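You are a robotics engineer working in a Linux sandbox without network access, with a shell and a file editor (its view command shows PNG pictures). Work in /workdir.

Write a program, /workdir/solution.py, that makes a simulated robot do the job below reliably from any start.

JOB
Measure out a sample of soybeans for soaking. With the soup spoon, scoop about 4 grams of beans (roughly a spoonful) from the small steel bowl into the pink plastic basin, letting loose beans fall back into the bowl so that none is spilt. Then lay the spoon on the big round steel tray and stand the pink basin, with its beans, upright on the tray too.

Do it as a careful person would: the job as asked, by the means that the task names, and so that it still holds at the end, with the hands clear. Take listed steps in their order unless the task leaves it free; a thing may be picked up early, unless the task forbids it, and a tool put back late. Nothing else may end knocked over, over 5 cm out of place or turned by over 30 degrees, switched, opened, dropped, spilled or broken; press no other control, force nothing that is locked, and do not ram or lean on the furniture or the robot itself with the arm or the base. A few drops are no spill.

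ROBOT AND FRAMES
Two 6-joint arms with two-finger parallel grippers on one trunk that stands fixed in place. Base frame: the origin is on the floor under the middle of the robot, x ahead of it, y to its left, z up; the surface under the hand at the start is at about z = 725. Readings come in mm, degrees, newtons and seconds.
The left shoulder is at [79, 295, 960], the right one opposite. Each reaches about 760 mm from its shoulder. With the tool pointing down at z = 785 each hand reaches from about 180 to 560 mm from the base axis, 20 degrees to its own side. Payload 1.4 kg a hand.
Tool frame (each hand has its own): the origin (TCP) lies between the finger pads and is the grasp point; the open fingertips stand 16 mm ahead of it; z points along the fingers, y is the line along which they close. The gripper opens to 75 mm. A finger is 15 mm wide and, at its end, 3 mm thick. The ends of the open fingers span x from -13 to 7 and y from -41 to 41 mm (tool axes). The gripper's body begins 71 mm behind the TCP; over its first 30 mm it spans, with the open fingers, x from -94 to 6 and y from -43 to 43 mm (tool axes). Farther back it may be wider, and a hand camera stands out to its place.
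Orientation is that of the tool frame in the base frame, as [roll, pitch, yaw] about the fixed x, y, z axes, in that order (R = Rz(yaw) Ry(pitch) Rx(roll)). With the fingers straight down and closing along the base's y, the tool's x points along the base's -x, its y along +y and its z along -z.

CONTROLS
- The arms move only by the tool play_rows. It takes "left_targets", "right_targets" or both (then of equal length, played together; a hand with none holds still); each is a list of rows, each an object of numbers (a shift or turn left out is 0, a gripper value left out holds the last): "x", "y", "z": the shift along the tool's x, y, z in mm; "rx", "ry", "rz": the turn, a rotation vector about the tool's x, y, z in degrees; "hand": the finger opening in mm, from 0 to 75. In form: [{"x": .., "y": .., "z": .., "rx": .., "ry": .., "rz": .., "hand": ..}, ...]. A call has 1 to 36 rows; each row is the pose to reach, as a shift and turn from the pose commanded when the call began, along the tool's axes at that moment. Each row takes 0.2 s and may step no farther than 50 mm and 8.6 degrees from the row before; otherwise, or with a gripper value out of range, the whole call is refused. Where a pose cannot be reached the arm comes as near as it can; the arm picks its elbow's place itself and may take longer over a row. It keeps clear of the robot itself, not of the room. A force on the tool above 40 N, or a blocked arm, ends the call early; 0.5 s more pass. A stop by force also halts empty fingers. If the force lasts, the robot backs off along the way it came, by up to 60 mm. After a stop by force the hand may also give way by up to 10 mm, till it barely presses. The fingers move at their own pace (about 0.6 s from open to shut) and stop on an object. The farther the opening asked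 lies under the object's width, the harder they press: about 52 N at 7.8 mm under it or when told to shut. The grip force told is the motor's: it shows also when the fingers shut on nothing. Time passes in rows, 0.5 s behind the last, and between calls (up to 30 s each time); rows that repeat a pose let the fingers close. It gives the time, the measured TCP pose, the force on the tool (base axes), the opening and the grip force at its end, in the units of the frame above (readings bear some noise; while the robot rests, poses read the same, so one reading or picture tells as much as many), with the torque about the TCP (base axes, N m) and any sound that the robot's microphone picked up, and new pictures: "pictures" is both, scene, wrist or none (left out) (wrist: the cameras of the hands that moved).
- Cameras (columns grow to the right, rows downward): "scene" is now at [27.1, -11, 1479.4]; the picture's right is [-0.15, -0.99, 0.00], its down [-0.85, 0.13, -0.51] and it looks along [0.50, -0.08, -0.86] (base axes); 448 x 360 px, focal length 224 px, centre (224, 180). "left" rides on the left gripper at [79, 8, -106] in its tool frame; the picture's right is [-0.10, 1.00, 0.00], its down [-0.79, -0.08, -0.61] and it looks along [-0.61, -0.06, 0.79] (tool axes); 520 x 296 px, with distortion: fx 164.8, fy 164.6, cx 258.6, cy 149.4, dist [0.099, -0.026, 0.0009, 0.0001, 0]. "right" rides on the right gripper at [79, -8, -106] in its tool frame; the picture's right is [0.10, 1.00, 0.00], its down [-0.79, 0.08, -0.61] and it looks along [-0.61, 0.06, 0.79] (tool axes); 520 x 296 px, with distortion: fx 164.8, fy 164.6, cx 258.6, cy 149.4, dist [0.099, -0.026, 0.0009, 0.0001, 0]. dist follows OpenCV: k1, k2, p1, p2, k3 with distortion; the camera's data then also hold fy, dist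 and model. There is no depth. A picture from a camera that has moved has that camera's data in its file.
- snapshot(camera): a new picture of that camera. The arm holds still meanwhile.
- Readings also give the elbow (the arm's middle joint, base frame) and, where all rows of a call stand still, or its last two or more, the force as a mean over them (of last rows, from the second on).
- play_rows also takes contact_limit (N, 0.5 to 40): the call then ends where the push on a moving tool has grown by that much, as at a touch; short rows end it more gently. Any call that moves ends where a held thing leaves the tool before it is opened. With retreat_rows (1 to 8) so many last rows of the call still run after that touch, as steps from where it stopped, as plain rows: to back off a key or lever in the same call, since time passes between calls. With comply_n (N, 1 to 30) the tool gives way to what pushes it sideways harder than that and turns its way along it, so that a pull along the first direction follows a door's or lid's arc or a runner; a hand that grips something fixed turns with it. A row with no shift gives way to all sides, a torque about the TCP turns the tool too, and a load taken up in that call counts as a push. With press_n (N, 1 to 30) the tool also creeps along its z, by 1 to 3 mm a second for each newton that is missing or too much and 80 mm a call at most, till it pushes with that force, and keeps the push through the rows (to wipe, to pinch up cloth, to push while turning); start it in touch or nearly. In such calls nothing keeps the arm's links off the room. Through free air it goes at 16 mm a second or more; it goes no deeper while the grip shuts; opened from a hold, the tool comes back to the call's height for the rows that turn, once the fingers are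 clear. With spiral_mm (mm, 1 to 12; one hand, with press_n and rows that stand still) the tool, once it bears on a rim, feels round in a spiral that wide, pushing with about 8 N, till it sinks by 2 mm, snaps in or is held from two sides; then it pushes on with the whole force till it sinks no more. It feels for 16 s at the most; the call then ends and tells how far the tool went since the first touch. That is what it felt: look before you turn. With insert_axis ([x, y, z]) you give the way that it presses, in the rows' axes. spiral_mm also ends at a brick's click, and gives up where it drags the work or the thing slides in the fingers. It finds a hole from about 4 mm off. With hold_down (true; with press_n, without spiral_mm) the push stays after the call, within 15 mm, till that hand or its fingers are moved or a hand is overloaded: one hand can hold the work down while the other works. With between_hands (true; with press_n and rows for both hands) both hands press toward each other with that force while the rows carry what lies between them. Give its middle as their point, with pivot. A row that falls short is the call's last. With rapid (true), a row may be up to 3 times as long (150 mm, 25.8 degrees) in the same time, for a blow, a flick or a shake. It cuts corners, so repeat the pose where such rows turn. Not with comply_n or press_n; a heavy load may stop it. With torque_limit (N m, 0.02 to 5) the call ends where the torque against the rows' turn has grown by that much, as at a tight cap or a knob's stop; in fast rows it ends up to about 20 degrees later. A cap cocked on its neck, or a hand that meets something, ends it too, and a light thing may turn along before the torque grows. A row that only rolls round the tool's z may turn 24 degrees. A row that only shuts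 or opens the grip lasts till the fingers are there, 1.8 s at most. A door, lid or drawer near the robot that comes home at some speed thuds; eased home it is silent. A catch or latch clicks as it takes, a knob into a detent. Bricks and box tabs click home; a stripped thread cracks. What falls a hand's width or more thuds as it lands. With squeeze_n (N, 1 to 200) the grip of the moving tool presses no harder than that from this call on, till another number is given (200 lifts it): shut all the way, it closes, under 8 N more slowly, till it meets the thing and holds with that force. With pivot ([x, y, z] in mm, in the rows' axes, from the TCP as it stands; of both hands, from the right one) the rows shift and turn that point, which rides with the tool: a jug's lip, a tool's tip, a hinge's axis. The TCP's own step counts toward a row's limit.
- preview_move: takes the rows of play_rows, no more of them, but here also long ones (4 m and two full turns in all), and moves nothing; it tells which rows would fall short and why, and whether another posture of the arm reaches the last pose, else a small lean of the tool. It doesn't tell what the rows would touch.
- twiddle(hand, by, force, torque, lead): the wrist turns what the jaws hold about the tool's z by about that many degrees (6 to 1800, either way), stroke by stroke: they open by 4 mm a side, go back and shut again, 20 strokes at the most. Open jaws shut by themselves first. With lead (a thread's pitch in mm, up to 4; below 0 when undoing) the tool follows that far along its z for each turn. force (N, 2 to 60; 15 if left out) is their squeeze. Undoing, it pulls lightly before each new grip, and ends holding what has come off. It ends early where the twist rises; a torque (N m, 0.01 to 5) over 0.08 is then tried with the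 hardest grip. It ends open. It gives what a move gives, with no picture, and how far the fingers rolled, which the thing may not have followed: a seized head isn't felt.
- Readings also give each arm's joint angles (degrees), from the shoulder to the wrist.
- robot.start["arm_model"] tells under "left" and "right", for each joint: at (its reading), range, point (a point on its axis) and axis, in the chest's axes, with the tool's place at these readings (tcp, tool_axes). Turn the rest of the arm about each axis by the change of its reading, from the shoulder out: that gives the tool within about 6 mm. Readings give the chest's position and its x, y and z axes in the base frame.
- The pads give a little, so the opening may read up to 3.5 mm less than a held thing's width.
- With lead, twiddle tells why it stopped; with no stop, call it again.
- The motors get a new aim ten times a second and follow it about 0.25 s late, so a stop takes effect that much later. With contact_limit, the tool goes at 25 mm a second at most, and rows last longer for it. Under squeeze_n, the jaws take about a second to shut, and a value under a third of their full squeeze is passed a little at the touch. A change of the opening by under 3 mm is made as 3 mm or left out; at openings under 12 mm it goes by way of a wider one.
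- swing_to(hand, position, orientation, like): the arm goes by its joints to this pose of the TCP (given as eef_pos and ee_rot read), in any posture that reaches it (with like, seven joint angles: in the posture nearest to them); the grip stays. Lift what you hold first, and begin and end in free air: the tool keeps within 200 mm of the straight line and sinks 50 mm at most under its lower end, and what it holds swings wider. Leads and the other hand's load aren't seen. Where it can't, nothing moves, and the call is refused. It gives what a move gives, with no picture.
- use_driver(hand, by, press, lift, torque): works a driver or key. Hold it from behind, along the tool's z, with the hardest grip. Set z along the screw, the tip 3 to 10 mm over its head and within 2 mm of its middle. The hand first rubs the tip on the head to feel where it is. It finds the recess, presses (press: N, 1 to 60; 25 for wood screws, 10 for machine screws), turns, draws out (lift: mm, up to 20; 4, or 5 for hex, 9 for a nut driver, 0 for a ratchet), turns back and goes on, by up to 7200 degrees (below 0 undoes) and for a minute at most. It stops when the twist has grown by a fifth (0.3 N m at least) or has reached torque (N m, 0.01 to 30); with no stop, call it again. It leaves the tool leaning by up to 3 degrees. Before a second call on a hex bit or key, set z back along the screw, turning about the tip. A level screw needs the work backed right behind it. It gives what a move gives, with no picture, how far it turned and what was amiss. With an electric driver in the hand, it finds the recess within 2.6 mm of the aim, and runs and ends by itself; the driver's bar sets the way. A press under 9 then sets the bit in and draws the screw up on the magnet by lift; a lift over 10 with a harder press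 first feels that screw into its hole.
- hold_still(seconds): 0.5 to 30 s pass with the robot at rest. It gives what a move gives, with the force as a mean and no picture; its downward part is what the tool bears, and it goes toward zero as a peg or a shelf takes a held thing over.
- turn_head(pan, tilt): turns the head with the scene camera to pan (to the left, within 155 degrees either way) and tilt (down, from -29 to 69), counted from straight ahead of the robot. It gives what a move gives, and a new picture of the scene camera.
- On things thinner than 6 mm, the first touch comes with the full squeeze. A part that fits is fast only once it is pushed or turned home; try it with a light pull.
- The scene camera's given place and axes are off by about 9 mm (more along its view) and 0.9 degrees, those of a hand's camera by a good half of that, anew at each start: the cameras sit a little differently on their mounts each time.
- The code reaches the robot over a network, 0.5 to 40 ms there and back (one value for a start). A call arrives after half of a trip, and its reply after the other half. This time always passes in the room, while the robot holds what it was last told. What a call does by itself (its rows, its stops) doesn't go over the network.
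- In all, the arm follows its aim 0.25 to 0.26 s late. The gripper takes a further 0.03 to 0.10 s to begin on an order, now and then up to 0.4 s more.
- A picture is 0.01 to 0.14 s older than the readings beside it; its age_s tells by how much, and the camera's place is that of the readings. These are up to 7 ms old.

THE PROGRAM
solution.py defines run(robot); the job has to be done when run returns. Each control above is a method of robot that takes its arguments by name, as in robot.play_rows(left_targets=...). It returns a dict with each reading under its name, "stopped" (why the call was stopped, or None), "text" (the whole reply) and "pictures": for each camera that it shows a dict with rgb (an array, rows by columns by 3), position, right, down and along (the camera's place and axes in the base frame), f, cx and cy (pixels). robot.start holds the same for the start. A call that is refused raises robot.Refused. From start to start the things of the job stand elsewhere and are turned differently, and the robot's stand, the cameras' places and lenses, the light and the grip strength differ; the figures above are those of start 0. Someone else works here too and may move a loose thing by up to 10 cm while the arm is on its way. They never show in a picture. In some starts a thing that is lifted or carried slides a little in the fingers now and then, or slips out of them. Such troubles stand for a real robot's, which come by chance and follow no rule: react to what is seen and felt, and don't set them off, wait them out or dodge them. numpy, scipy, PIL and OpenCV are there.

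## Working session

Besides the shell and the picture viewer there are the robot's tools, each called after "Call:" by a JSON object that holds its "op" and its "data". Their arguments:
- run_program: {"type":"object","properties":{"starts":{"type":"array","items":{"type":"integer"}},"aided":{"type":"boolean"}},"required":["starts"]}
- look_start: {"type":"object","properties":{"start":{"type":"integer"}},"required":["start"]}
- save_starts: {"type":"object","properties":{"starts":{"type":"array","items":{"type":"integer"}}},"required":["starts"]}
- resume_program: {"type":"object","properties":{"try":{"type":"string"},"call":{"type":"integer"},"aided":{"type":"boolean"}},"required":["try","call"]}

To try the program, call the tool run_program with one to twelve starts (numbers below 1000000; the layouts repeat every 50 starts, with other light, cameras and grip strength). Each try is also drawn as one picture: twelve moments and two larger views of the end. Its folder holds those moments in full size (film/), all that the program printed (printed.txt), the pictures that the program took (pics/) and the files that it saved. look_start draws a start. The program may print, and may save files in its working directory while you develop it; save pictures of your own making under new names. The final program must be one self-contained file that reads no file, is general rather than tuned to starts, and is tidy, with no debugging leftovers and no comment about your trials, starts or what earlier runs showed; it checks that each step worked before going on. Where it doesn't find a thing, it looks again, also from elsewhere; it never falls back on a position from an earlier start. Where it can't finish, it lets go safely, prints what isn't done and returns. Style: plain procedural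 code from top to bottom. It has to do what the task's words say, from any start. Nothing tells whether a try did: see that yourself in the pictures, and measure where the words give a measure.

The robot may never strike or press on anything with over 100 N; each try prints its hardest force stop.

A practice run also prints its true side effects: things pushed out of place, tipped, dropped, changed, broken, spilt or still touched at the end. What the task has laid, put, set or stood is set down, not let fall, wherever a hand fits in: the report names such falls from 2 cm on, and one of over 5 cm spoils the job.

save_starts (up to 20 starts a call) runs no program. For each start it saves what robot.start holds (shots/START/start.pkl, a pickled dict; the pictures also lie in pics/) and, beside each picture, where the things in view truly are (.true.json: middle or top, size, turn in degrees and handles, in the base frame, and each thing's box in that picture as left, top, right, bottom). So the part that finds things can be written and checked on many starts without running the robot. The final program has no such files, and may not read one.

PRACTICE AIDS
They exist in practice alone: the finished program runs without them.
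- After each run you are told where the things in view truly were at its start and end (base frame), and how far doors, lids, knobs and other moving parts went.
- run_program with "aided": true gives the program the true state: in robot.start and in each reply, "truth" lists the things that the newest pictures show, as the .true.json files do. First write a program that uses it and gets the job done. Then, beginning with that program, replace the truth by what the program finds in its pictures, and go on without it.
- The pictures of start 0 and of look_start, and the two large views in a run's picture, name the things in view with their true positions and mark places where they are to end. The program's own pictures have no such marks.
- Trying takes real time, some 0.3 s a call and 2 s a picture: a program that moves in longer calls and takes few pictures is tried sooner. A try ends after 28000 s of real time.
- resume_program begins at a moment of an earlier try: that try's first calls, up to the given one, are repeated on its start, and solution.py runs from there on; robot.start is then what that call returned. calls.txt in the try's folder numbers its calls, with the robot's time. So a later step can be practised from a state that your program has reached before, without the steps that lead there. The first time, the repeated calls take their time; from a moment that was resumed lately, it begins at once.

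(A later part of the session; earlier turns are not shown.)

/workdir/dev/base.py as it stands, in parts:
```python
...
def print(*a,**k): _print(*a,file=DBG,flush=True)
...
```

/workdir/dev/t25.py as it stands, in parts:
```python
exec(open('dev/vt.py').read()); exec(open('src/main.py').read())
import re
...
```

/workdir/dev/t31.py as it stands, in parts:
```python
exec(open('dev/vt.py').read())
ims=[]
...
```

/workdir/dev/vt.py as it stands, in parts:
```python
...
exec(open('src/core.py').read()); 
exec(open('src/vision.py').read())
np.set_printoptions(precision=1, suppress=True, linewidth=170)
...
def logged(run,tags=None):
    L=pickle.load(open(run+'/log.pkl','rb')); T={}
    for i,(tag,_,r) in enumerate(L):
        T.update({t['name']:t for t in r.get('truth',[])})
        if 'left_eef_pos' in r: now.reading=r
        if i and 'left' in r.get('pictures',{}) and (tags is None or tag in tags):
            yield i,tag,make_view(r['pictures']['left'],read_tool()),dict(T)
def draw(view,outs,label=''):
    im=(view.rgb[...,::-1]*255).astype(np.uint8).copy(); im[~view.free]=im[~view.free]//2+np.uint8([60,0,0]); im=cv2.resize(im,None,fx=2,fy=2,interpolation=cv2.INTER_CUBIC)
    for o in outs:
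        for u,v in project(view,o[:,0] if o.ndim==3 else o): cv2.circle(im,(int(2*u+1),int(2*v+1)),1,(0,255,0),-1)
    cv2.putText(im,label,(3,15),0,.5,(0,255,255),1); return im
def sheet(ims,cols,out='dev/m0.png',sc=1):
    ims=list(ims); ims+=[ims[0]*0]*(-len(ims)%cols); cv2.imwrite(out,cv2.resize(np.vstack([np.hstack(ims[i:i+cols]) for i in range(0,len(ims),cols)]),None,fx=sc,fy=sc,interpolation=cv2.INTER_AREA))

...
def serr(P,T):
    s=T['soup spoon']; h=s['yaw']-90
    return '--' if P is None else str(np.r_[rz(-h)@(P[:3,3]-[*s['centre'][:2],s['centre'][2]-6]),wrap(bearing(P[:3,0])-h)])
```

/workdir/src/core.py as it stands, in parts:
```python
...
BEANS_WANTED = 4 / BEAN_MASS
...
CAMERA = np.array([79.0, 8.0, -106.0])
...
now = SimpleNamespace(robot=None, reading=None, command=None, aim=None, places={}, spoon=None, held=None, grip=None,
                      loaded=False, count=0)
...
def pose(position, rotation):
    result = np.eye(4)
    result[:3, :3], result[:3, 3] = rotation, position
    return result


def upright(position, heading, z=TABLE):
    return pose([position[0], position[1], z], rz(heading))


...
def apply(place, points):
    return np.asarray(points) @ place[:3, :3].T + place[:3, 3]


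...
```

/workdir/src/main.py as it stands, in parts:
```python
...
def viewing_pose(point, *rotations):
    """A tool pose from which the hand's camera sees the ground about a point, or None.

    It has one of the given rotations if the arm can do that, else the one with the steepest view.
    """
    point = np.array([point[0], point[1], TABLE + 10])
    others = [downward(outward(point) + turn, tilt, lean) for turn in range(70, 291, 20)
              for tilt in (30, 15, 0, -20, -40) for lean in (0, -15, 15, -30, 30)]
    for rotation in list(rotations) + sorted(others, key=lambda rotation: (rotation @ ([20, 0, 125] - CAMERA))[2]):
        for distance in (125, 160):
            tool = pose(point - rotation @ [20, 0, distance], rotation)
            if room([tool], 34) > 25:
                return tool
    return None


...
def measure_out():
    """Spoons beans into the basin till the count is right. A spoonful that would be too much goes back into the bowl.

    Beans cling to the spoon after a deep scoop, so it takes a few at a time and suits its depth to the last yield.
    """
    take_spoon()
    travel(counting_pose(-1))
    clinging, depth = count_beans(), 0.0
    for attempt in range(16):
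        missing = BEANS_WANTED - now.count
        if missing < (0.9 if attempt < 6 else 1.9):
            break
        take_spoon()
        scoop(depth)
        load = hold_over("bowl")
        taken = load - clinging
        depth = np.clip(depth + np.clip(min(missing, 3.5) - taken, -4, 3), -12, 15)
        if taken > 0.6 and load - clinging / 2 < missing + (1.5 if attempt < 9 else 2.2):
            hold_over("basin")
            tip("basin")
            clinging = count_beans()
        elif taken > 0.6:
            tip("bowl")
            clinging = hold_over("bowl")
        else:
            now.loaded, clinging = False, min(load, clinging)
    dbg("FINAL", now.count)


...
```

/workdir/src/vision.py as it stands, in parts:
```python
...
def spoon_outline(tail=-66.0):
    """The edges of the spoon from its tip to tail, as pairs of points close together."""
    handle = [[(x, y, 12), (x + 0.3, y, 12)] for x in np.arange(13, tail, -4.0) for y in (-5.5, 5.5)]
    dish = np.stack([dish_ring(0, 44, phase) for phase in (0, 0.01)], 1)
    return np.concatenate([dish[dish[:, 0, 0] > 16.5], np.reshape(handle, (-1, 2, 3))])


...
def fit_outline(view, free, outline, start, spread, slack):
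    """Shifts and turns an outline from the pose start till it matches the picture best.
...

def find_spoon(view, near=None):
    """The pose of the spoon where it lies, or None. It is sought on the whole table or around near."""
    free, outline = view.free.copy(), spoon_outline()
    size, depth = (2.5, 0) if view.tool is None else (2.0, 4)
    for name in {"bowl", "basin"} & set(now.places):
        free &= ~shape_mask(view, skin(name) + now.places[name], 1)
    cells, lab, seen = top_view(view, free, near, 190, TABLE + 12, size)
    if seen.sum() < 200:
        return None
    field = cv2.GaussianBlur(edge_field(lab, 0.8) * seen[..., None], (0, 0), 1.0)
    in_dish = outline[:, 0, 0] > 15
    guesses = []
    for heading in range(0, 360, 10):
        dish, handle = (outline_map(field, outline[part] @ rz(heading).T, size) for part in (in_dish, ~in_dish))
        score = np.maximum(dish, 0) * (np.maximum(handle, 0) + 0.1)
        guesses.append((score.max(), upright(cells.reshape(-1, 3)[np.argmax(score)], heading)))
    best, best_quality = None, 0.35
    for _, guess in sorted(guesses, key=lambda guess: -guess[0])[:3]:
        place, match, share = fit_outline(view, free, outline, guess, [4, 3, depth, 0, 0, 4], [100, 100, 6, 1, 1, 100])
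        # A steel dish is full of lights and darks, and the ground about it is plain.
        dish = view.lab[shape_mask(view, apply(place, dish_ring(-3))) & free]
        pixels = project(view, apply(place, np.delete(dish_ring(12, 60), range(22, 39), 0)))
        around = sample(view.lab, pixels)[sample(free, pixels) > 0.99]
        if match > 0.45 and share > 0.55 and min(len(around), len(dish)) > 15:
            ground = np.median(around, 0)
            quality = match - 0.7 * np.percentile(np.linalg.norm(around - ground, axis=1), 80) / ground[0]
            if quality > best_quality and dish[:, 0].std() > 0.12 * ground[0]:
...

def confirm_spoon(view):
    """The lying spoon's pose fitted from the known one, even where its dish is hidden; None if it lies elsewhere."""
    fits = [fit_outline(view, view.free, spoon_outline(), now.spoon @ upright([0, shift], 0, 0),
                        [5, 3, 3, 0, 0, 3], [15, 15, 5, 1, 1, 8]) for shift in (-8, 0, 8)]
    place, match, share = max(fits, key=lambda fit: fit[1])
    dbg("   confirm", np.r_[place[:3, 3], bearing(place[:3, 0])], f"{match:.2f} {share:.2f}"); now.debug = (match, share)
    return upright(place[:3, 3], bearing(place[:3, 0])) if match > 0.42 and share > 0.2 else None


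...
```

View /workdir/dev/m0.png

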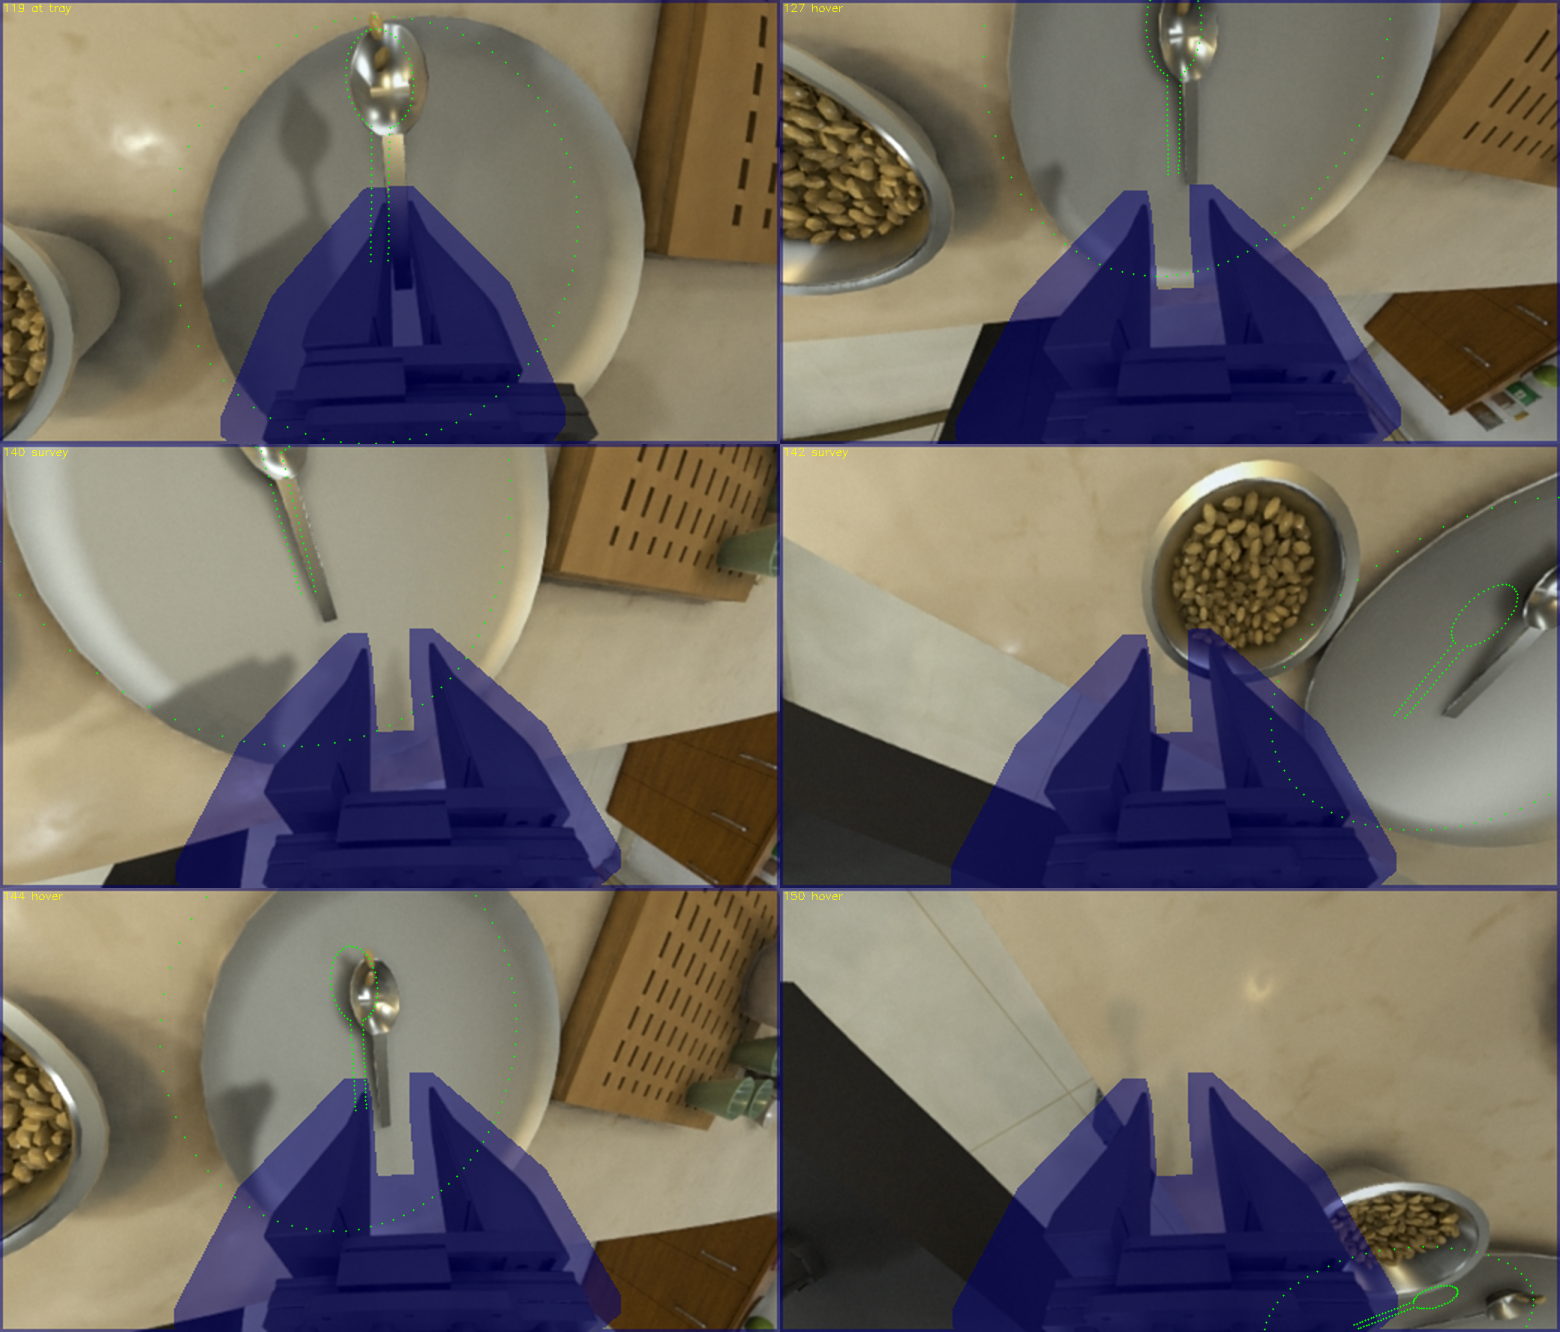

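```bash
cd /workdir && cp src/vision.py /tmp/vision_old.py && python3 - <<'E'
def sub(path, old, new):
    s=open(path).read()
    assert s.count(old)==1, (path, old, s.count(old))
    open(path,'w').write(s.replace(old,new))
v,m='src/vision.py','src/main.py'
sub(v,'''def find_spoon(view, near=None):
''','''def fit_spoon(view, free, guess, slack):
    """Fits the lying spoon's outline on several levels, as the hand's camera may be higher or lower than it reads."""
    sight, fits = guess[:3, 3] - view.position, []
    for level in (0,) if view.tool is None else (0, 14, 26, -12):
        start = pose(guess[:3, 3] + sight * level / sight[2], guess[:3, :3])
        place, match, share = fit_outline(view, free, spoon_outline(), start, [5, 3, 3 * (view.tool is not None), 0, 0, 4], slack)
        fits.append((place, match - 0.002 * abs(level), share))
    return max(fits, key=lambda fit: fit[1])


def find_spoon(view, near=None):
''')
sub(v,'''    size, depth = (2.5, 0) if view.tool is None else (2.0, 4)
''','''    size = 2.5 if view.tool is None else 2.0
''')
sub(v,"fit_outline(view, free, outline, guess, [4, 3, depth, 0, 0, 4], [100, 100, 6, 1, 1, 100])","fit_spoon(view, free, guess, [100, 100, 6, 1, 1, 100])")
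sub(v,'''    fits = [fit_outline(view, view.free, spoon_outline(), now.spoon @ upright([0, shift], 0, 0),
                        [5, 3, 3, 0, 0, 3], [15, 15, 5, 1, 1, 8]) for shift in (-8, 0, 8)]
''','''    fits = [fit_spoon(view, view.free, now.spoon @ upright([0, shift], 0, 0), [15, 15, 5, 1, 1, 8])
            for shift in (-8, 0, 8)]
''')
sub(m,'''        for distance in (125, 160):
            tool = pose(point - rotation @ [20, 0, distance], rotation)''','''        for distance in (135, 165):
            tool = pose(point - rotation @ [10, 0, distance], rotation)''')
sub(m,"(rotation @ ([20, 0, 125] - CAMERA))[2]","(rotation @ ([10, 0, 135] - CAMERA))[2]")
sub(m,'''    for attempt in range(16):
        missing = BEANS_WANTED - now.count
        if missing < (0.9 if attempt < 6 else 1.9):''','''    for attempt in range(20):
        missing = BEANS_WANTED - now.count
        if missing < (0.9 if attempt < 13 else 1.9):''')
E
cat > dev/t32.py <<'E'
# old vs new spoon finders on logged hover / near pictures
import sys
exec(open('dev/vt.py').read())
new=dict(find=find_spoon,conf=confirm_spoon)
exec(open('/tmp/vision_old.py').read().replace('def find_spoon','def find_old').replace('def confirm_spoon','def confirm_old'))
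def wrap(a): return (a+180)%360-180
out=[]
for run in sys.argv[1:]:
    L=pickle.load(open(run+'/log.pkl','rb'))
    for i,tag,v,T in logged(run,('hover','near')):
        if 'soup spoon' not in [t['name'] for t in L[i][2].get('truth',[])]: continue
        now.places=L[i][1]; s=T['soup spoon']; P=upright(s['centre'],s['yaw']-90)
        if s.get('tilt',0)>10: continue
        row=f'{run[5:]} {i} {tag} tray={s["centre"][2]>733} '
        t0=time.time()
        if tag=='hover':
            for f in (find_old,new['find']):
                r=f(v,P[:3,3]); row+=f' | F {now.debug[0]:.2f} '+serr(r,T)
                if r is not None: P=r
        else:
            r=new['find'](v,P[:3,3])
            if r is not None: P=r
        for f in (confirm_old,new['conf']):
            now.spoon=P; r=f(v); row+=f' | C {now.debug[0]:.2f} '+serr(r,T)
        print(row,f'{time.time()-t0:.1f}',flush=True)
E
(python3 -W ignore dev/t32.py runs/030_* > /tmp/a.txt 2>&1 & python3 -W ignore dev/t32.py runs/029_start{106,115,129,133,146} runs/027_start{109,125,142,148} > /tmp/b.txt 2>&1; wait); cat /tmp/a.txt /tmp/b.txt | cut -c1-230
```

```text
030_start128 8 hover tray=False  | F 0.50 [-0.9  5.2  0.  -3.5] | F 0.50 [-0.8  5.2  0.  -3.5] | C 0.63 [-0.9  5.2  0.  -3.5] | C 0.63 [-1.   5.2  0.  -3.5] 2.5
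030_start128 11 near tray=False  | C 0.55 [ 5.3  1.1  0.  -1. ] | C 0.55 [ 5.4  1.1  0.  -1. ] 2.1
030_start128 14 hover tray=False  | F 0.49 [-0.3  3.6  0.  -3.2] | F 0.49 [-0.4  3.6  0.  -3.2] | C 0.60 [-0.4  3.6  0.  -3.3] | C 0.60 [-0.4  3.5  0.  -3.2] 2.7
030_start128 17 near tray=False  | C 0.50 [ 3.   1.8  0.  -1.1] | C 0.50 [ 2.9  1.8  0.  -1.1] 2.2
030_start128 30 hover tray=False  | F 0.50 [-0.7  5.7  0.  -3.6] | F 0.50 [-0.7  5.7  0.  -3.6] | C 0.62 [-0.7  5.8  0.  -3.6] | C 0.62 [-0.7  5.7  0.  -3.5] 2.7
030_start128 33 near tray=False  | C 0.00 -- | C 0.17 -- 2.1
030_start128 36 hover tray=False  | F 0.35 -- | F 0.35 -- | C 0.44 [-2.7  2.8  0.  -3.2] | C 0.44 [-2.7  2.8  0.  -3.3] 2.6
030_start128 40 hover tray=False  | F 0.46 [ 0.2  6.1  0.  -3.9] | F 0.46 [ 0.2  6.   0.  -4. ] | C 0.58 [ 0.2  6.   0.  -4. ] | C 0.58 [ 0.2  6.   0.  -4. ] 2.7
030_start128 43 near tray=False  | C 0.53 [ 6.3  1.6  0.  -1.5] | C 0.53 [ 6.6  1.5  0.  -1.5] 2.2
030_start128 58 hover tray=False  | F 0.59 [ 5.1 -8.4  0.  -3.5] | F 0.59 [ 5.2 -8.4  0.  -3.7] | C 0.67 [ 5.1 -8.4  0.  -3.7] | C 0.67 [ 5.  -8.4  0.  -3.7] 2.7
030_start128 61 near tray=False  | C 0.70 [ 4.3 -3.6  0.  -2.7] | C 0.70 [ 4.2 -3.6  0.  -2.7] 2.2
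030_start128 147 hover tray=True  | F 0.56 [ 4.9  0.8 -4.  -3.6] | F 0.56 [ 4.9  0.8 -4.  -3.6] | C 0.60 [ 5.   0.7 -4.  -3.6] | C 0.60 [ 5.   0.7 -4.  -3.6] 2.6
030_start128 176 hover tray=True  | F 0.52 [ 3.4  2.5 -4.  -3.8] | F 0.52 [ 3.6  2.5 -4.  -4. ] | C 0.55 [ 3.5  2.5 -4.  -3.8] | C 0.55 [ 3.5  2.5 -4.  -3.8] 2.6
030_start130 8 hover tray=False  | F 0.46 [-9.3  8.9  0.   3.8] | F 0.46 [-9.1  8.9  0.   3.8] | C 0.52 [-9.1  9.   0.   3.7] | C 0.52 [-9.2  9.   0.   3.8] 2.7
030_start130 11 near tray=False  | C 0.62 [-3.2  9.8  0.   2.6] | C 0.62 [-3.1  9.7  0.   2.7] 2.5
030_start130 27 hover tray=False  | F 0.60 [13.4  3.8  0.   3.4] | F 0.60 [13.4  3.8  0.   3.4] | C 0.66 [13.2  3.8  0.   3.5] | C 0.66 [13.3  3.8  0.   3.4] 3.1
030_start130 30 near tray=False  | C 0.71 [10.8 -1.6  0.   2.6] | C 0.71 [10.8 -1.6  0.   2.6] 2.4
030_start130 110 hover tray=True  | F 0.59 [ 9.4  7.2 -4.   2.3] | F 0.59 [ 9.3  7.2 -4.   2.2] | C 0.62 [ 9.4  7.1 -4.   2.4] | C 0.62 [ 9.5  7.1 -4.   2.4] 2.8
030_start130 138 hover tray=True  | F 0.53 [ 8.3  5.9 -4.   2.5] | F 0.54 [ 8.1  5.9 -4.   2.5] | C 0.56 [ 8.4  5.8 -4.   2.4] | C 0.56 [ 8.4  5.9 -4.   2.4] 2.8
030_start132 8 hover tray=False  | F 0.58 [-7.9  1.3  0.   0.2] | F 0.58 [-8.2  1.3  0.   0.2] | C 0.62 [-7.6  1.3  0.   0.2] | C 0.62 [-7.7  1.3  0.   0.2] 2.6
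030_start132 11 near tray=False  | C 0.55 [-10.6   4.1   0.    0. ] | C 0.54 [-10.5   4.2   0.   -0.1] 2.1
030_start132 27 hover tray=False  | F 0.52 [-4.3  1.3  0.  -1.3] | F 0.52 [ 0.3  1.2  0.  -1.5] | C 0.60 [-4.7  1.3  0.  -1.2] | C 0.60 [ 0.2  1.2  0.  -1.5] 2.7
030_start132 30 near tray=False  | C 0.53 [ 3.5  2.6  0.  -0.3] | C 0.53 [ 3.4  2.6  0.  -0.2] 2.3
030_start132 33 hover tray=False  | F 0.57 [-1.5  1.6  0.  -1. ] | F 0.57 [-1.5  1.6  0.  -1.1] | C 0.61 [-2.1  1.6  0.  -0.9] | C 0.61 [-2.   1.6  0.  -1. ] 2.7
030_start132 35 hover tray=False  | F 0.59 [-4.8 -1.3  0.  -1.6] | F 0.59 [-5.  -1.3  0.  -1.6] | C 0.66 [-5.3 -1.3  0.  -1.6] | C 0.66 [-1.1 -1.4  0.  -1.8] 2.6
030_start132 38 near tray=False  | C 0.64 [ 0.2 -0.4  0.  -1.2] | C 0.64 [ 0.2 -0.3  0.  -1.1] 2.1
030_start132 124 hover tray=True  | F 0.52 [-2.  -8.1 -4.  -1.1] | F 0.53 [-5.6 -7.  -4.  -1. ] | C 0.54 [-1.3 -8.3 -4.  -1.2] | C 0.54 [-5.  -7.1 -4.  -1. ] 2.6
030_start132 150 hover tray=True  | F 0.35 -- | F 0.35 -- | C 0.44 [-3.4 -8.8 -4.  -1.9] | C 0.44 [-3.4 -8.9 -4.  -1.8] 2.7
030_start138 8 hover tray=False  | F 0.57 [ 2.3  2.4  0.  -1.3] | F 0.57 [ 2.2  2.5  0.  -1.3] | C 0.60 [ 2.3  2.4  0.  -1.2] | C 0.60 [ 2.3  2.4  0.  -1.3] 2.9
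030_start138 11 near tray=False  | C 0.70 [0.9 2.4 0.  0.1] | C 0.70 [0.7 2.5 0.  0.2] 2.3
030_start138 27 hover tray=False  | F 0.65 [-6.5 -6.4  0.  -2.6] | F 0.65 [-6.5 -6.4  0.  -2.6] | C 0.67 [-6.5 -6.4  0.  -2.6] | C 0.67 [-6.5 -6.4  0.  -2.6] 2.7
030_start138 30 near tray=False  | C 0.74 [-2.3 -4.2  0.  -1.5] | C 0.74 [-2.4 -4.2  0.  -1.4] 2.2
030_start138 116 hover tray=True  | F 0.65 [ 1.8 -7.3 -4.  -2.3] | F 0.65 [ 1.8 -7.2 -4.  -2.4] | C 0.67 [ 2.  -7.2 -4.  -2.3] | C 0.67 [ 1.9 -7.3 -4.  -2.3] 2.7
030_start138 145 hover tray=True  | F 0.57 [ 3.6 -4.2 -4.  -0.5] | F 0.57 [ 4.4 -4.1 -4.  -0.5] | C 0.60 [ 3.9 -4.2 -4.  -0.5] | C 0.59 [ 4.2 -4.1 -4.  -0.6] 2.6
030_start146 8 hover tray=False  | F 0.57 [8.7 1.5 0.  5.4] | F 0.57 [8.9 1.4 0.  5.3] | C 0.61 [9.3 1.3 0.  5.3] | C 0.61 [4.9 1.8 0.  5.1] 2.6
030_start146 11 near tray=False  | C 0.55 [7.2 2.2 0.  4.7] | C 0.55 [7.2 2.2 0.  4.8] 2.1
030_start146 27 hover tray=False  | F 0.73 [-9.8 -5.6  0.   4.4] | F 0.73 [-9.6 -5.7  0.   4.4] | C 0.77 [-9.7 -5.7  0.   4.4] | C 0.77 [-9.6 -5.7  0.   4.4] 2.6
030_start146 30 near tray=False  | C 0.74 [-4.2 -4.9  0.   4.4] | C 0.74 [-4.3 -5.   0.   4.4] 2.1
030_start146 127 hover tray=True  | F 0.35 -- | F 0.48 [-1.1 -4.2 -4.   4.5] | C 0.51 [ -4.5 -12.6  -4.    4.5] | C 0.53 [-1.2 -4.2 -4.   4.5] 2.7
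030_start146 144 hover tray=True  | F 0.35 -- | F 0.46 [-11.2 -10.7  -4.    4.2] | C 0.51 [-11.4 -22.8  -4.    0.7] | C 0.57 [-11.1 -12.9  -4.    3.9] 2.6
030_start146 146 hover tray=True  | F 0.35 -- | F 0.51 [136.9  10.6  -4.  121.7] | C 0.62 [132.   14.8  -4.  123.1] | C 0.61 [136.8  10.4  -4.  121.6] 2.5
030_start146 148 hover tray=True  | F 0.35 -- | F 0.35 -- | C 0.18 -- | C 0.19 -- 2.2
030_start146 150 hover tray=True  | F 0.35 -- | F 0.35 -- | C 0.21 -- | C 0.30 -- 2.3
030_start146 152 hover tray=True  | F 0.35 -- | F 0.35 -- | C 0.33 -- | C 0.35 -- 2.4
030_start147 8 hover tray=False  | F 0.60 [2.1 6.6 0.  0.3] | F 0.60 [2.1 6.5 0.  0.3] | C 0.64 [2.  6.6 0.  0.3] | C 0.64 [1.9 6.6 0.  0.3] 2.4
030_start147 11 near tray=False  | C 0.63 [ 6.3  4.2  0.  -0. ] | C 0.63 [6.4 4.1 0.  0. ] 2.0
030_start147 27 hover tray=False  | F 0.65 [-1.  -5.2  0.  -0.1] | F 0.65 [-1.  -5.3  0.  -0.1] | C 0.68 [-1.  -5.2  0.  -0.1] | C 0.68 [-1.1 -5.2  0.  -0.1] 2.4
030_start147 30 near tray=False  | C 0.70 [ 2.4 -6.2  0.  -0.3] | C 0.70 [ 2.3 -6.2  0.  -0.3] 2.0
030_start147 147 hover tray=True  | F 0.35 -- | F 0.35 -- | C 0.55 [ -2.8 -21.5  -4.    5.2] | C 0.55 [ -3.  -21.1  -4.    5.3] 2.4
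030_start147 175 hover tray=True  | F 0.35 -- | F 0.35 -- | C 0.38 -- | C 0.43 [ -7.2 -24.4  -4.    6.3] 2.4
029_start106 8 hover tray=False  | F 0.57 [10.6 -6.6  0.   4.9] | F 0.57 [10.6 -6.7  0.   5.1] | C 0.62 [10.7 -6.7  0.   5. ] | C 0.62 [10.6 -6.7  0.   5. ] 2.4
029_start106 11 near tray=False  | C 0.76 [ 4.2 10.3 -1.   0.8] | C 0.76 [ 4.2 10.2 -1.   0.8] 2.0
029_start106 14 hover tray=False  | F 0.35 -- | F 0.35 -- | C 0.75 [14.  -0.6  0.   0.9] | C 0.75 [13.8 -1.   0.   1. ] 2.5
029_start106 18 hover tray=False  | F 0.60 [11.7 -3.9  0.   4.5] | F 0.60 [11.6 -4.   0.   4.5] | C 0.63 [11.7 -3.9  0.   4.4] | C 0.63 [11.7 -4.   0.   4.6] 2.6
029_start106 21 near tray=False  | C 0.56 [ 6.3 -2.5  0.   4.3] | C 0.56 [ 6.3 -2.5  0.   4.2] 2.2
029_start106 37 hover tray=False  | F 0.73 [8.6 0.3 0.  3.9] | F 0.73 [8.5 0.2 0.  4. ] | C 0.77 [8.9 0.3 0.  3.9] | C 0.78 [8.7 0.3 0.  3.9] 2.5
029_start106 40 near tray=False  | C 0.75 [ 4.3 -0.7  0.   4.5] | C 0.75 [ 4.4 -0.7  0.   4.4] 2.1
029_start106 107 hover tray=True  | F 0.65 [ 8.  15.5 -4.   1.6] | F 0.64 [ 8.5 15.2 -4.   1.6] | C 0.68 [ 8.6 15.2 -4.   1.6] | C 0.68 [ 8.6 15.2 -4.   1.6] 2.5
029_start106 158 hover tray=True  | F 0.52 [ 7.  14.  -4.   2.7] | F 0.52 [ 7.1 14.  -4.   2.6] | C 0.59 [ 7.1 14.  -4.   2.6] | C 0.59 [ 7.1 14.  -4.   2.6] 2.5
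029_start115 8 hover tray=False  | F 0.68 [ -3.1 -11.4   0.   -0.1] | F 0.68 [ -3.1 -11.4   0.   -0.1] | C 0.70 [ -3.1 -11.4   0.   -0.1] | C 0.70 [ -3.1 -11.4   0.   -0.1] 2.5
029_start115 11 near tray=False  | C 0.78 [-5.  -3.4  0.   1.2] | C 0.78 [-5.  -3.4  0.   1.2] 2.1
029_start115 83 hover tray=True  | F 0.55 [ -7.6 -18.8  -4.   -2.3] | F 0.60 [ -8.3 -15.8  -4.   -2.1] | C 0.57 [ -7.5 -19.5  -4.   -2.4] | C 0.63 [ -8.3 -15.8  -4.   -2.2] 2.5
029_start115 108 hover tray=True  | F 0.62 [ -8.1 -17.8  -4.   -1.5] | F 0.60 [ -8.3 -17.5  -4.   -1.5] | C 0.64 [ -8.  -17.8  -4.   -1.5] | C 0.62 [ -8.4 -17.5  -4.   -1.5] 2.4
029_start129 8 hover tray=False  | F 0.47 [-13.9   3.7   0.   -0.3] | F 0.47 [-14.1   3.7   0.   -0.2] | C 0.56 [-14.1   3.7   0.   -0.2] | C 0.56 [-14.    3.7   0.   -0.2] 2.5
029_start129 11 near tray=False  | C 0.66 [0.3 6.1 0.  1.1] | C 0.66 [0.8 6.1 0.  1.1] 2.2
029_start129 26 hover tray=False  | F 0.69 [22.5 -2.   0.   1.3] | F 0.69 [22.4 -2.   0.   1.2] | C 0.75 [22.6 -1.9  0.   1.2] | C 0.75 [22.6 -1.9  0.   1.2] 2.9
029_start129 29 near tray=False  | C 0.79 [7.5 1.2 0.  0.2] | C 0.79 [7.4 1.1 0.  0.1] 2.5
029_start129 32 hover tray=False  | F 0.35 -- | F 0.35 -- | C 0.53 [10.2 -4.9  0.  -1.5] | C 0.53 [10.  -4.9  0.  -1.5] 3.1
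029_start129 36 hover tray=False  | F 0.64 [11.4 -6.4  0.   0. ] | F 0.64 [11.5 -6.4  0.   0. ] | C 0.71 [11.7 -6.5  0.   0.1] | C 0.71 [11.5 -6.4  0.  -0. ] 3.0
029_start129 39 near tray=False  | C 0.59 [-0.8  1.9  0.  -3.7] | C 0.59 [-0.9  1.9  0.  -3.7] 2.6
029_start129 101 hover tray=True  | F 0.63 [14.8 23.5 -4.  -1.2] | F 0.63 [14.8 23.5 -4.  -1.1] | C 0.65 [14.6 23.8 -4.  -1.3] | C 0.65 [14.5 23.7 -4.  -1.2] 3.0
029_start129 130 hover tray=True  | F 0.63 [13.1 25.4 -4.  -1.5] | F 0.63 [13.1 25.5 -4.  -1.4] | C 0.65 [12.9 25.5 -4.  -1.4] | C 0.65 [12.8 25.6 -4.  -1.4] 2.9
029_start133 8 hover tray=False  | F 0.43 [ 2.7 -3.   0.   3.5] | F 0.43 [ 2.8 -3.   0.   3.6] | C 0.50 [ 2.7 -3.   0.   3.5] | C 0.50 [ 2.5 -2.9  0.   3.6] 3.0
029_start133 11 near tray=False  | C 0.66 [11.1  0.   0.   3. ] | C 0.64 [ 9.8 -0.   0.   2.9] 2.5
029_start133 27 hover tray=False  | F 0.70 [-3.2 -0.3  0.   2.6] | F 0.70 [-3.2 -0.3  0.   2.5] | C 0.73 [-3.2 -0.2  0.   2.5] | C 0.73 [-3.2 -0.3  0.   2.6] 3.0
029_start133 30 near tray=False  | C 0.71 [-4.1 -0.9  0.   2.6] | C 0.71 [-4.1 -0.8  0.   2.5] 2.4
029_start133 75 hover tray=True  | F 0.51 [-2.7  7.5 -4.   2.1] | F 0.51 [-2.6  7.4 -4.   2. ] | C 0.54 [-2.4  7.3 -4.   1.9] | C 0.54 [-2.7  7.4 -4.   1.9] 3.1
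029_start133 102 hover tray=True  | F 0.43 [-4.4  5.4 -4.   2.5] | F 0.43 [-4.3  5.4 -4.   2.3] | C 0.46 [-4.4  5.4 -4.   2.5] | C 0.46 [-4.3  5.3 -4.   2.6] 3.2
029_start146 8 hover tray=False  | F 0.55 [9.2 1.2 0.  5.3] | F 0.55 [9.3 1.2 0.  5.4] | C 0.59 [9.6 1.  0.  5.2] | C 0.59 [9.6 0.9 0.  5.2] 3.2
029_start146 11 near tray=False  | C 0.54 [4.4 2.4 0.  5. ] | C 0.54 [4.4 2.4 0.  5. ] 2.6
029_start146 27 hover tray=False  | F 0.72 [-9.6 -6.3  0.   4.3] | F 0.72 [-9.4 -6.3  0.   4.3] | C 0.76 [-9.7 -6.3  0.   4.3] | C 0.76 [-9.6 -6.3  0.   4.3] 3.1
029_start146 30 near tray=False  | C 0.74 [-3.4 -5.   0.   4.4] | C 0.74 [-3.4 -4.9  0.   4.4] 2.5
029_start146 127 hover tray=True  | F 0.51 [-17.9  10.7  -4.    4.8] | F 0.47 [-17.6   8.5  -4.    4.5] | C 0.55 [-17.8  10.7  -4.    4.9] | C 0.54 [-17.7  10.6  -4.    4.9] 2.8
027_start109 8 hover tray=False  | F 0.72 [ 4.  -5.8  0.  -2. ] | F 0.72 [ 4.1 -5.8  0.  -2. ] | C 0.74 [ 4.1 -5.8  0.  -2. ] | C 0.74 [ 3.8 -5.9  0.  -2. ] 2.8
027_start109 11 near tray=False  | C 0.73 [ 2.3 -2.4  0.  -1.7] | C 0.73 [ 2.3 -2.5  0.  -1.7] 2.2
027_start109 138 hover tray=True  | F 0.62 [ 8.6  2.5 -4.  -3.9] | F 0.62 [ 8.5  2.5 -4.  -4. ] | C 0.65 [ 8.5  2.5 -4.  -4. ] | C 0.65 [ 8.5  2.6 -4.  -4.3] 2.6
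027_start109 165 hover tray=True  | F 0.58 [ 6.   1.5 -4.  -3.7] | F 0.58 [ 6.   1.6 -4.  -3.9] | C 0.60 [ 5.7  1.7 -4.  -4. ] | C 0.60 [ 5.6  1.7 -4.  -3.8] 2.8
027_start125 8 hover tray=False  | F 0.65 [5.4 1.7 0.  2.9] | F 0.65 [5.5 1.7 0.  2.8] | C 0.75 [5.4 1.7 0.  2.8] | C 0.75 [5.4 1.7 0.  2.8] 2.8
027_start125 11 near tray=False  | C 0.59 [7.1 2.5 0.  3.2] | C 0.59 [6.9 2.5 0.  3.2] 2.2
027_start125 27 hover tray=False  | F 0.60 [4.7 2.3 0.  2.2] | F 0.60 [4.8 2.4 0.  2.3] | C 0.66 [5.1 2.4 0.  2.2] | C 0.66 [5.1 2.4 0.  2.3] 2.3
027_start125 30 near tray=False  | C 0.70 [2.1 2.3 0.  2.1] | C 0.70 [2.1 2.2 0.  2.1] 1.8
027_start125 88 hover tray=True  | F 0.51 [ 3.3  3.4 -4.   2.7] | F 0.53 [ 1.5  5.8 -4.   2.9] | C 0.54 [ 3.5  3.1 -4.   2.7] | C 0.55 [ 1.5  5.8 -4.   2.9] 2.5
027_start125 112 hover tray=True  | F 0.52 [ 1.8  1.5 -4.   3.8] | F 0.55 [-2.1  0.4 -4.   2.2] | C 0.55 [ 2.   1.7 -4.   3.7] | C 0.55 [-3.1  0.3 -4.   2.2] 2.6
027_start142 8 hover tray=False  | F 0.57 [-1.2  5.5  0.   0.5] | F 0.57 [-1.   5.4  0.   0.6] | C 0.64 [-1.1  5.4  0.   0.6] | C 0.64 [-1.   5.4  0.   0.6] 2.6
027_start142 11 near tray=False  | C 0.59 [-0.9  6.9  0.   0.5] | C 0.59 [-0.9  6.9  0.   0.5] 2.1
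027_start142 27 hover tray=False  | F 0.62 [ 0.3  2.5  0.  -0.6] | F 0.62 [ 0.3  2.5  0.  -0.6] | C 0.75 [ 0.3  2.5  0.  -0.5] | C 0.75 [ 0.3  2.4  0.  -0.5] 2.5
027_start142 30 near tray=False  | C 0.73 [-0.2  4.4  0.  -0.5] | C 0.73 [-0.2  4.5  0.  -0.5] 2.0
027_start142 90 hover tray=True  | F 0.61 [ 1.7  6.7 -4.  -0.6] | F 0.61 [ 1.6  6.7 -4.  -0.5] | C 0.62 [ 2.3  6.6 -4.  -0.7] | C 0.62 [ 2.4  6.6 -4.  -0.7] 2.5
027_start142 115 hover tray=True  | F 0.56 [-1.4  7.4 -4.  -1. ] | F 0.57 [-1.4  7.5 -4.  -1. ] | C 0.59 [-1.3  7.3 -4.  -1. ] | C 0.59 [-1.4  7.3 -4.  -1. ] 2.5
027_start148 8 hover tray=False  | F 0.54 [-5.9  0.3  0.   6.4] | F 0.54 [-5.7  0.4  0.   6.5] | C 0.63 [-8.3  0.3  0.   5.2] | C 0.63 [-8.3  0.3  0.   5.3] 2.4
027_start148 11 near tray=False  | C 0.68 [-0.1  4.   0.   4.4] | C 0.68 [-0.2  4.   0.   4.4] 1.9
027_start148 14 hover tray=False  | F 0.46 [-2.3 -0.7  0.   3.2] | F 0.46 [-2.3 -0.7  0.   3.1] | C 0.63 [-2.1 -0.5  0.   3.2] | C 0.63 [-2.3 -0.5  0.   3.2] 2.3
027_start148 16 hover tray=False  | F 0.54 [-4.4 -4.4  0.   6.8] | F 0.54 [-4.2 -4.4  0.   6.7] | C 0.60 [-4.3 -4.4  0.   6.8] | C 0.60 [-4.4 -4.4  0.   6.7] 2.3
027_start148 19 near tray=False  | C 0.55 [-0.6 -0.4  0.   6.3] | C 0.55 [-0.6 -0.4  0.   6.4] 1.9
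027_start148 22 hover tray=False  | F 0.54 [-3.4 -4.2  0.   6.8] | F 0.55 [-2.9 -4.1  0.   6.8] | C 0.60 [-3.3 -4.2  0.   6.9] | C 0.60 [-3.4 -4.2  0.   6.8] 2.4
027_start148 25 near tray=False  | C 0.55 [-0.5 -0.4  0.   6.5] | C 0.54 [-0.4 -0.5  0.   6.5] 2.0
027_start148 28 hover tray=False  | F 0.53 [-3.3 -4.3  0.   6.7] | F 0.53 [-3.3 -4.4  0.   6.8] | C 0.58 [-3.1 -4.3  0.   6.7] | C 0.58 [-3.3 -4.3  0.   6.7] 2.5
027_start148 31 near tray=False  | C 0.56 [-0.3 -1.1  0.   6.5] | C 0.56 [-0.3 -1.1  0.   6.5] 2.1
027_start148 47 hover tray=False  | F 0.49 [ 0.3 -0.5  0.   1. ] | F 0.49 [ 0.6 -0.6  0.   1.1] | C 0.52 [ 0.3 -0.6  0.   1.1] | C 0.52 [ 0.1 -0.6  0.   1.2] 2.4
027_start148 50 near tray=False  | C 0.61 [2.7 0.9 0.  2.7] | C 0.61 [2.7 0.9 0.  2.6] 2.0
027_start148 118 hover tray=True  | F 0.49 [ 3.  -4.7 -4.   3.3] | F 0.49 [ 2.9 -4.7 -4.   3.3] | C 0.51 [ 3.  -5.  -4.   3.4] | C 0.52 [ 3.  -4.9 -4.   3.4] 2.5
027_start148 144 hover tray=True  | F 0.43 [ 0.2 -7.8 -4.   4.1] | F 0.43 [ 0.3 -8.  -4.   4.1] | C 0.45 [ 0.4 -8.1 -4.   4.1] | C 0.45 [ 0.4 -8.  -4.   4.1] 2.5
```

```bash
cd /workdir && cat > dev/t33.py <<'E'
exec(open('dev/vt.py').read())
ims=[]
for run,k in (('030_start147',147),('030_start147',175),('030_start132',150),('029_start133',102),('030_start146',146),('027_start148',144)):
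  L=pickle.load(open('runs/'+run+'/log.pkl','rb'))
  for i,tag,v,T in logged('runs/'+run,('hover',)):
    if i==k:
        now.places=L[i][1]; s=T['soup spoon']; P=upright(s['centre'],s['yaw']-90)
        r=find_spoon(v,P[:3,3]); now.spoon=P if r is None else r
        f=max([fit_spoon(v, v.free, now.spoon @ upright([0, shift], 0, 0), [15, 15, 5, 1, 1, 8]) for shift in (-8,0,8)],key=lambda f:f[1])
        ims.append(draw(v,[apply(f[0],spoon_outline())],f'{run} {i} {f[1]:.2f} {f[2]:.2f} z{f[0][2,3]:.0f}'))
sheet(ims,2,sc=0.75)
E
python3 -W ignore dev/t33.py
```

```text
(no output)
```

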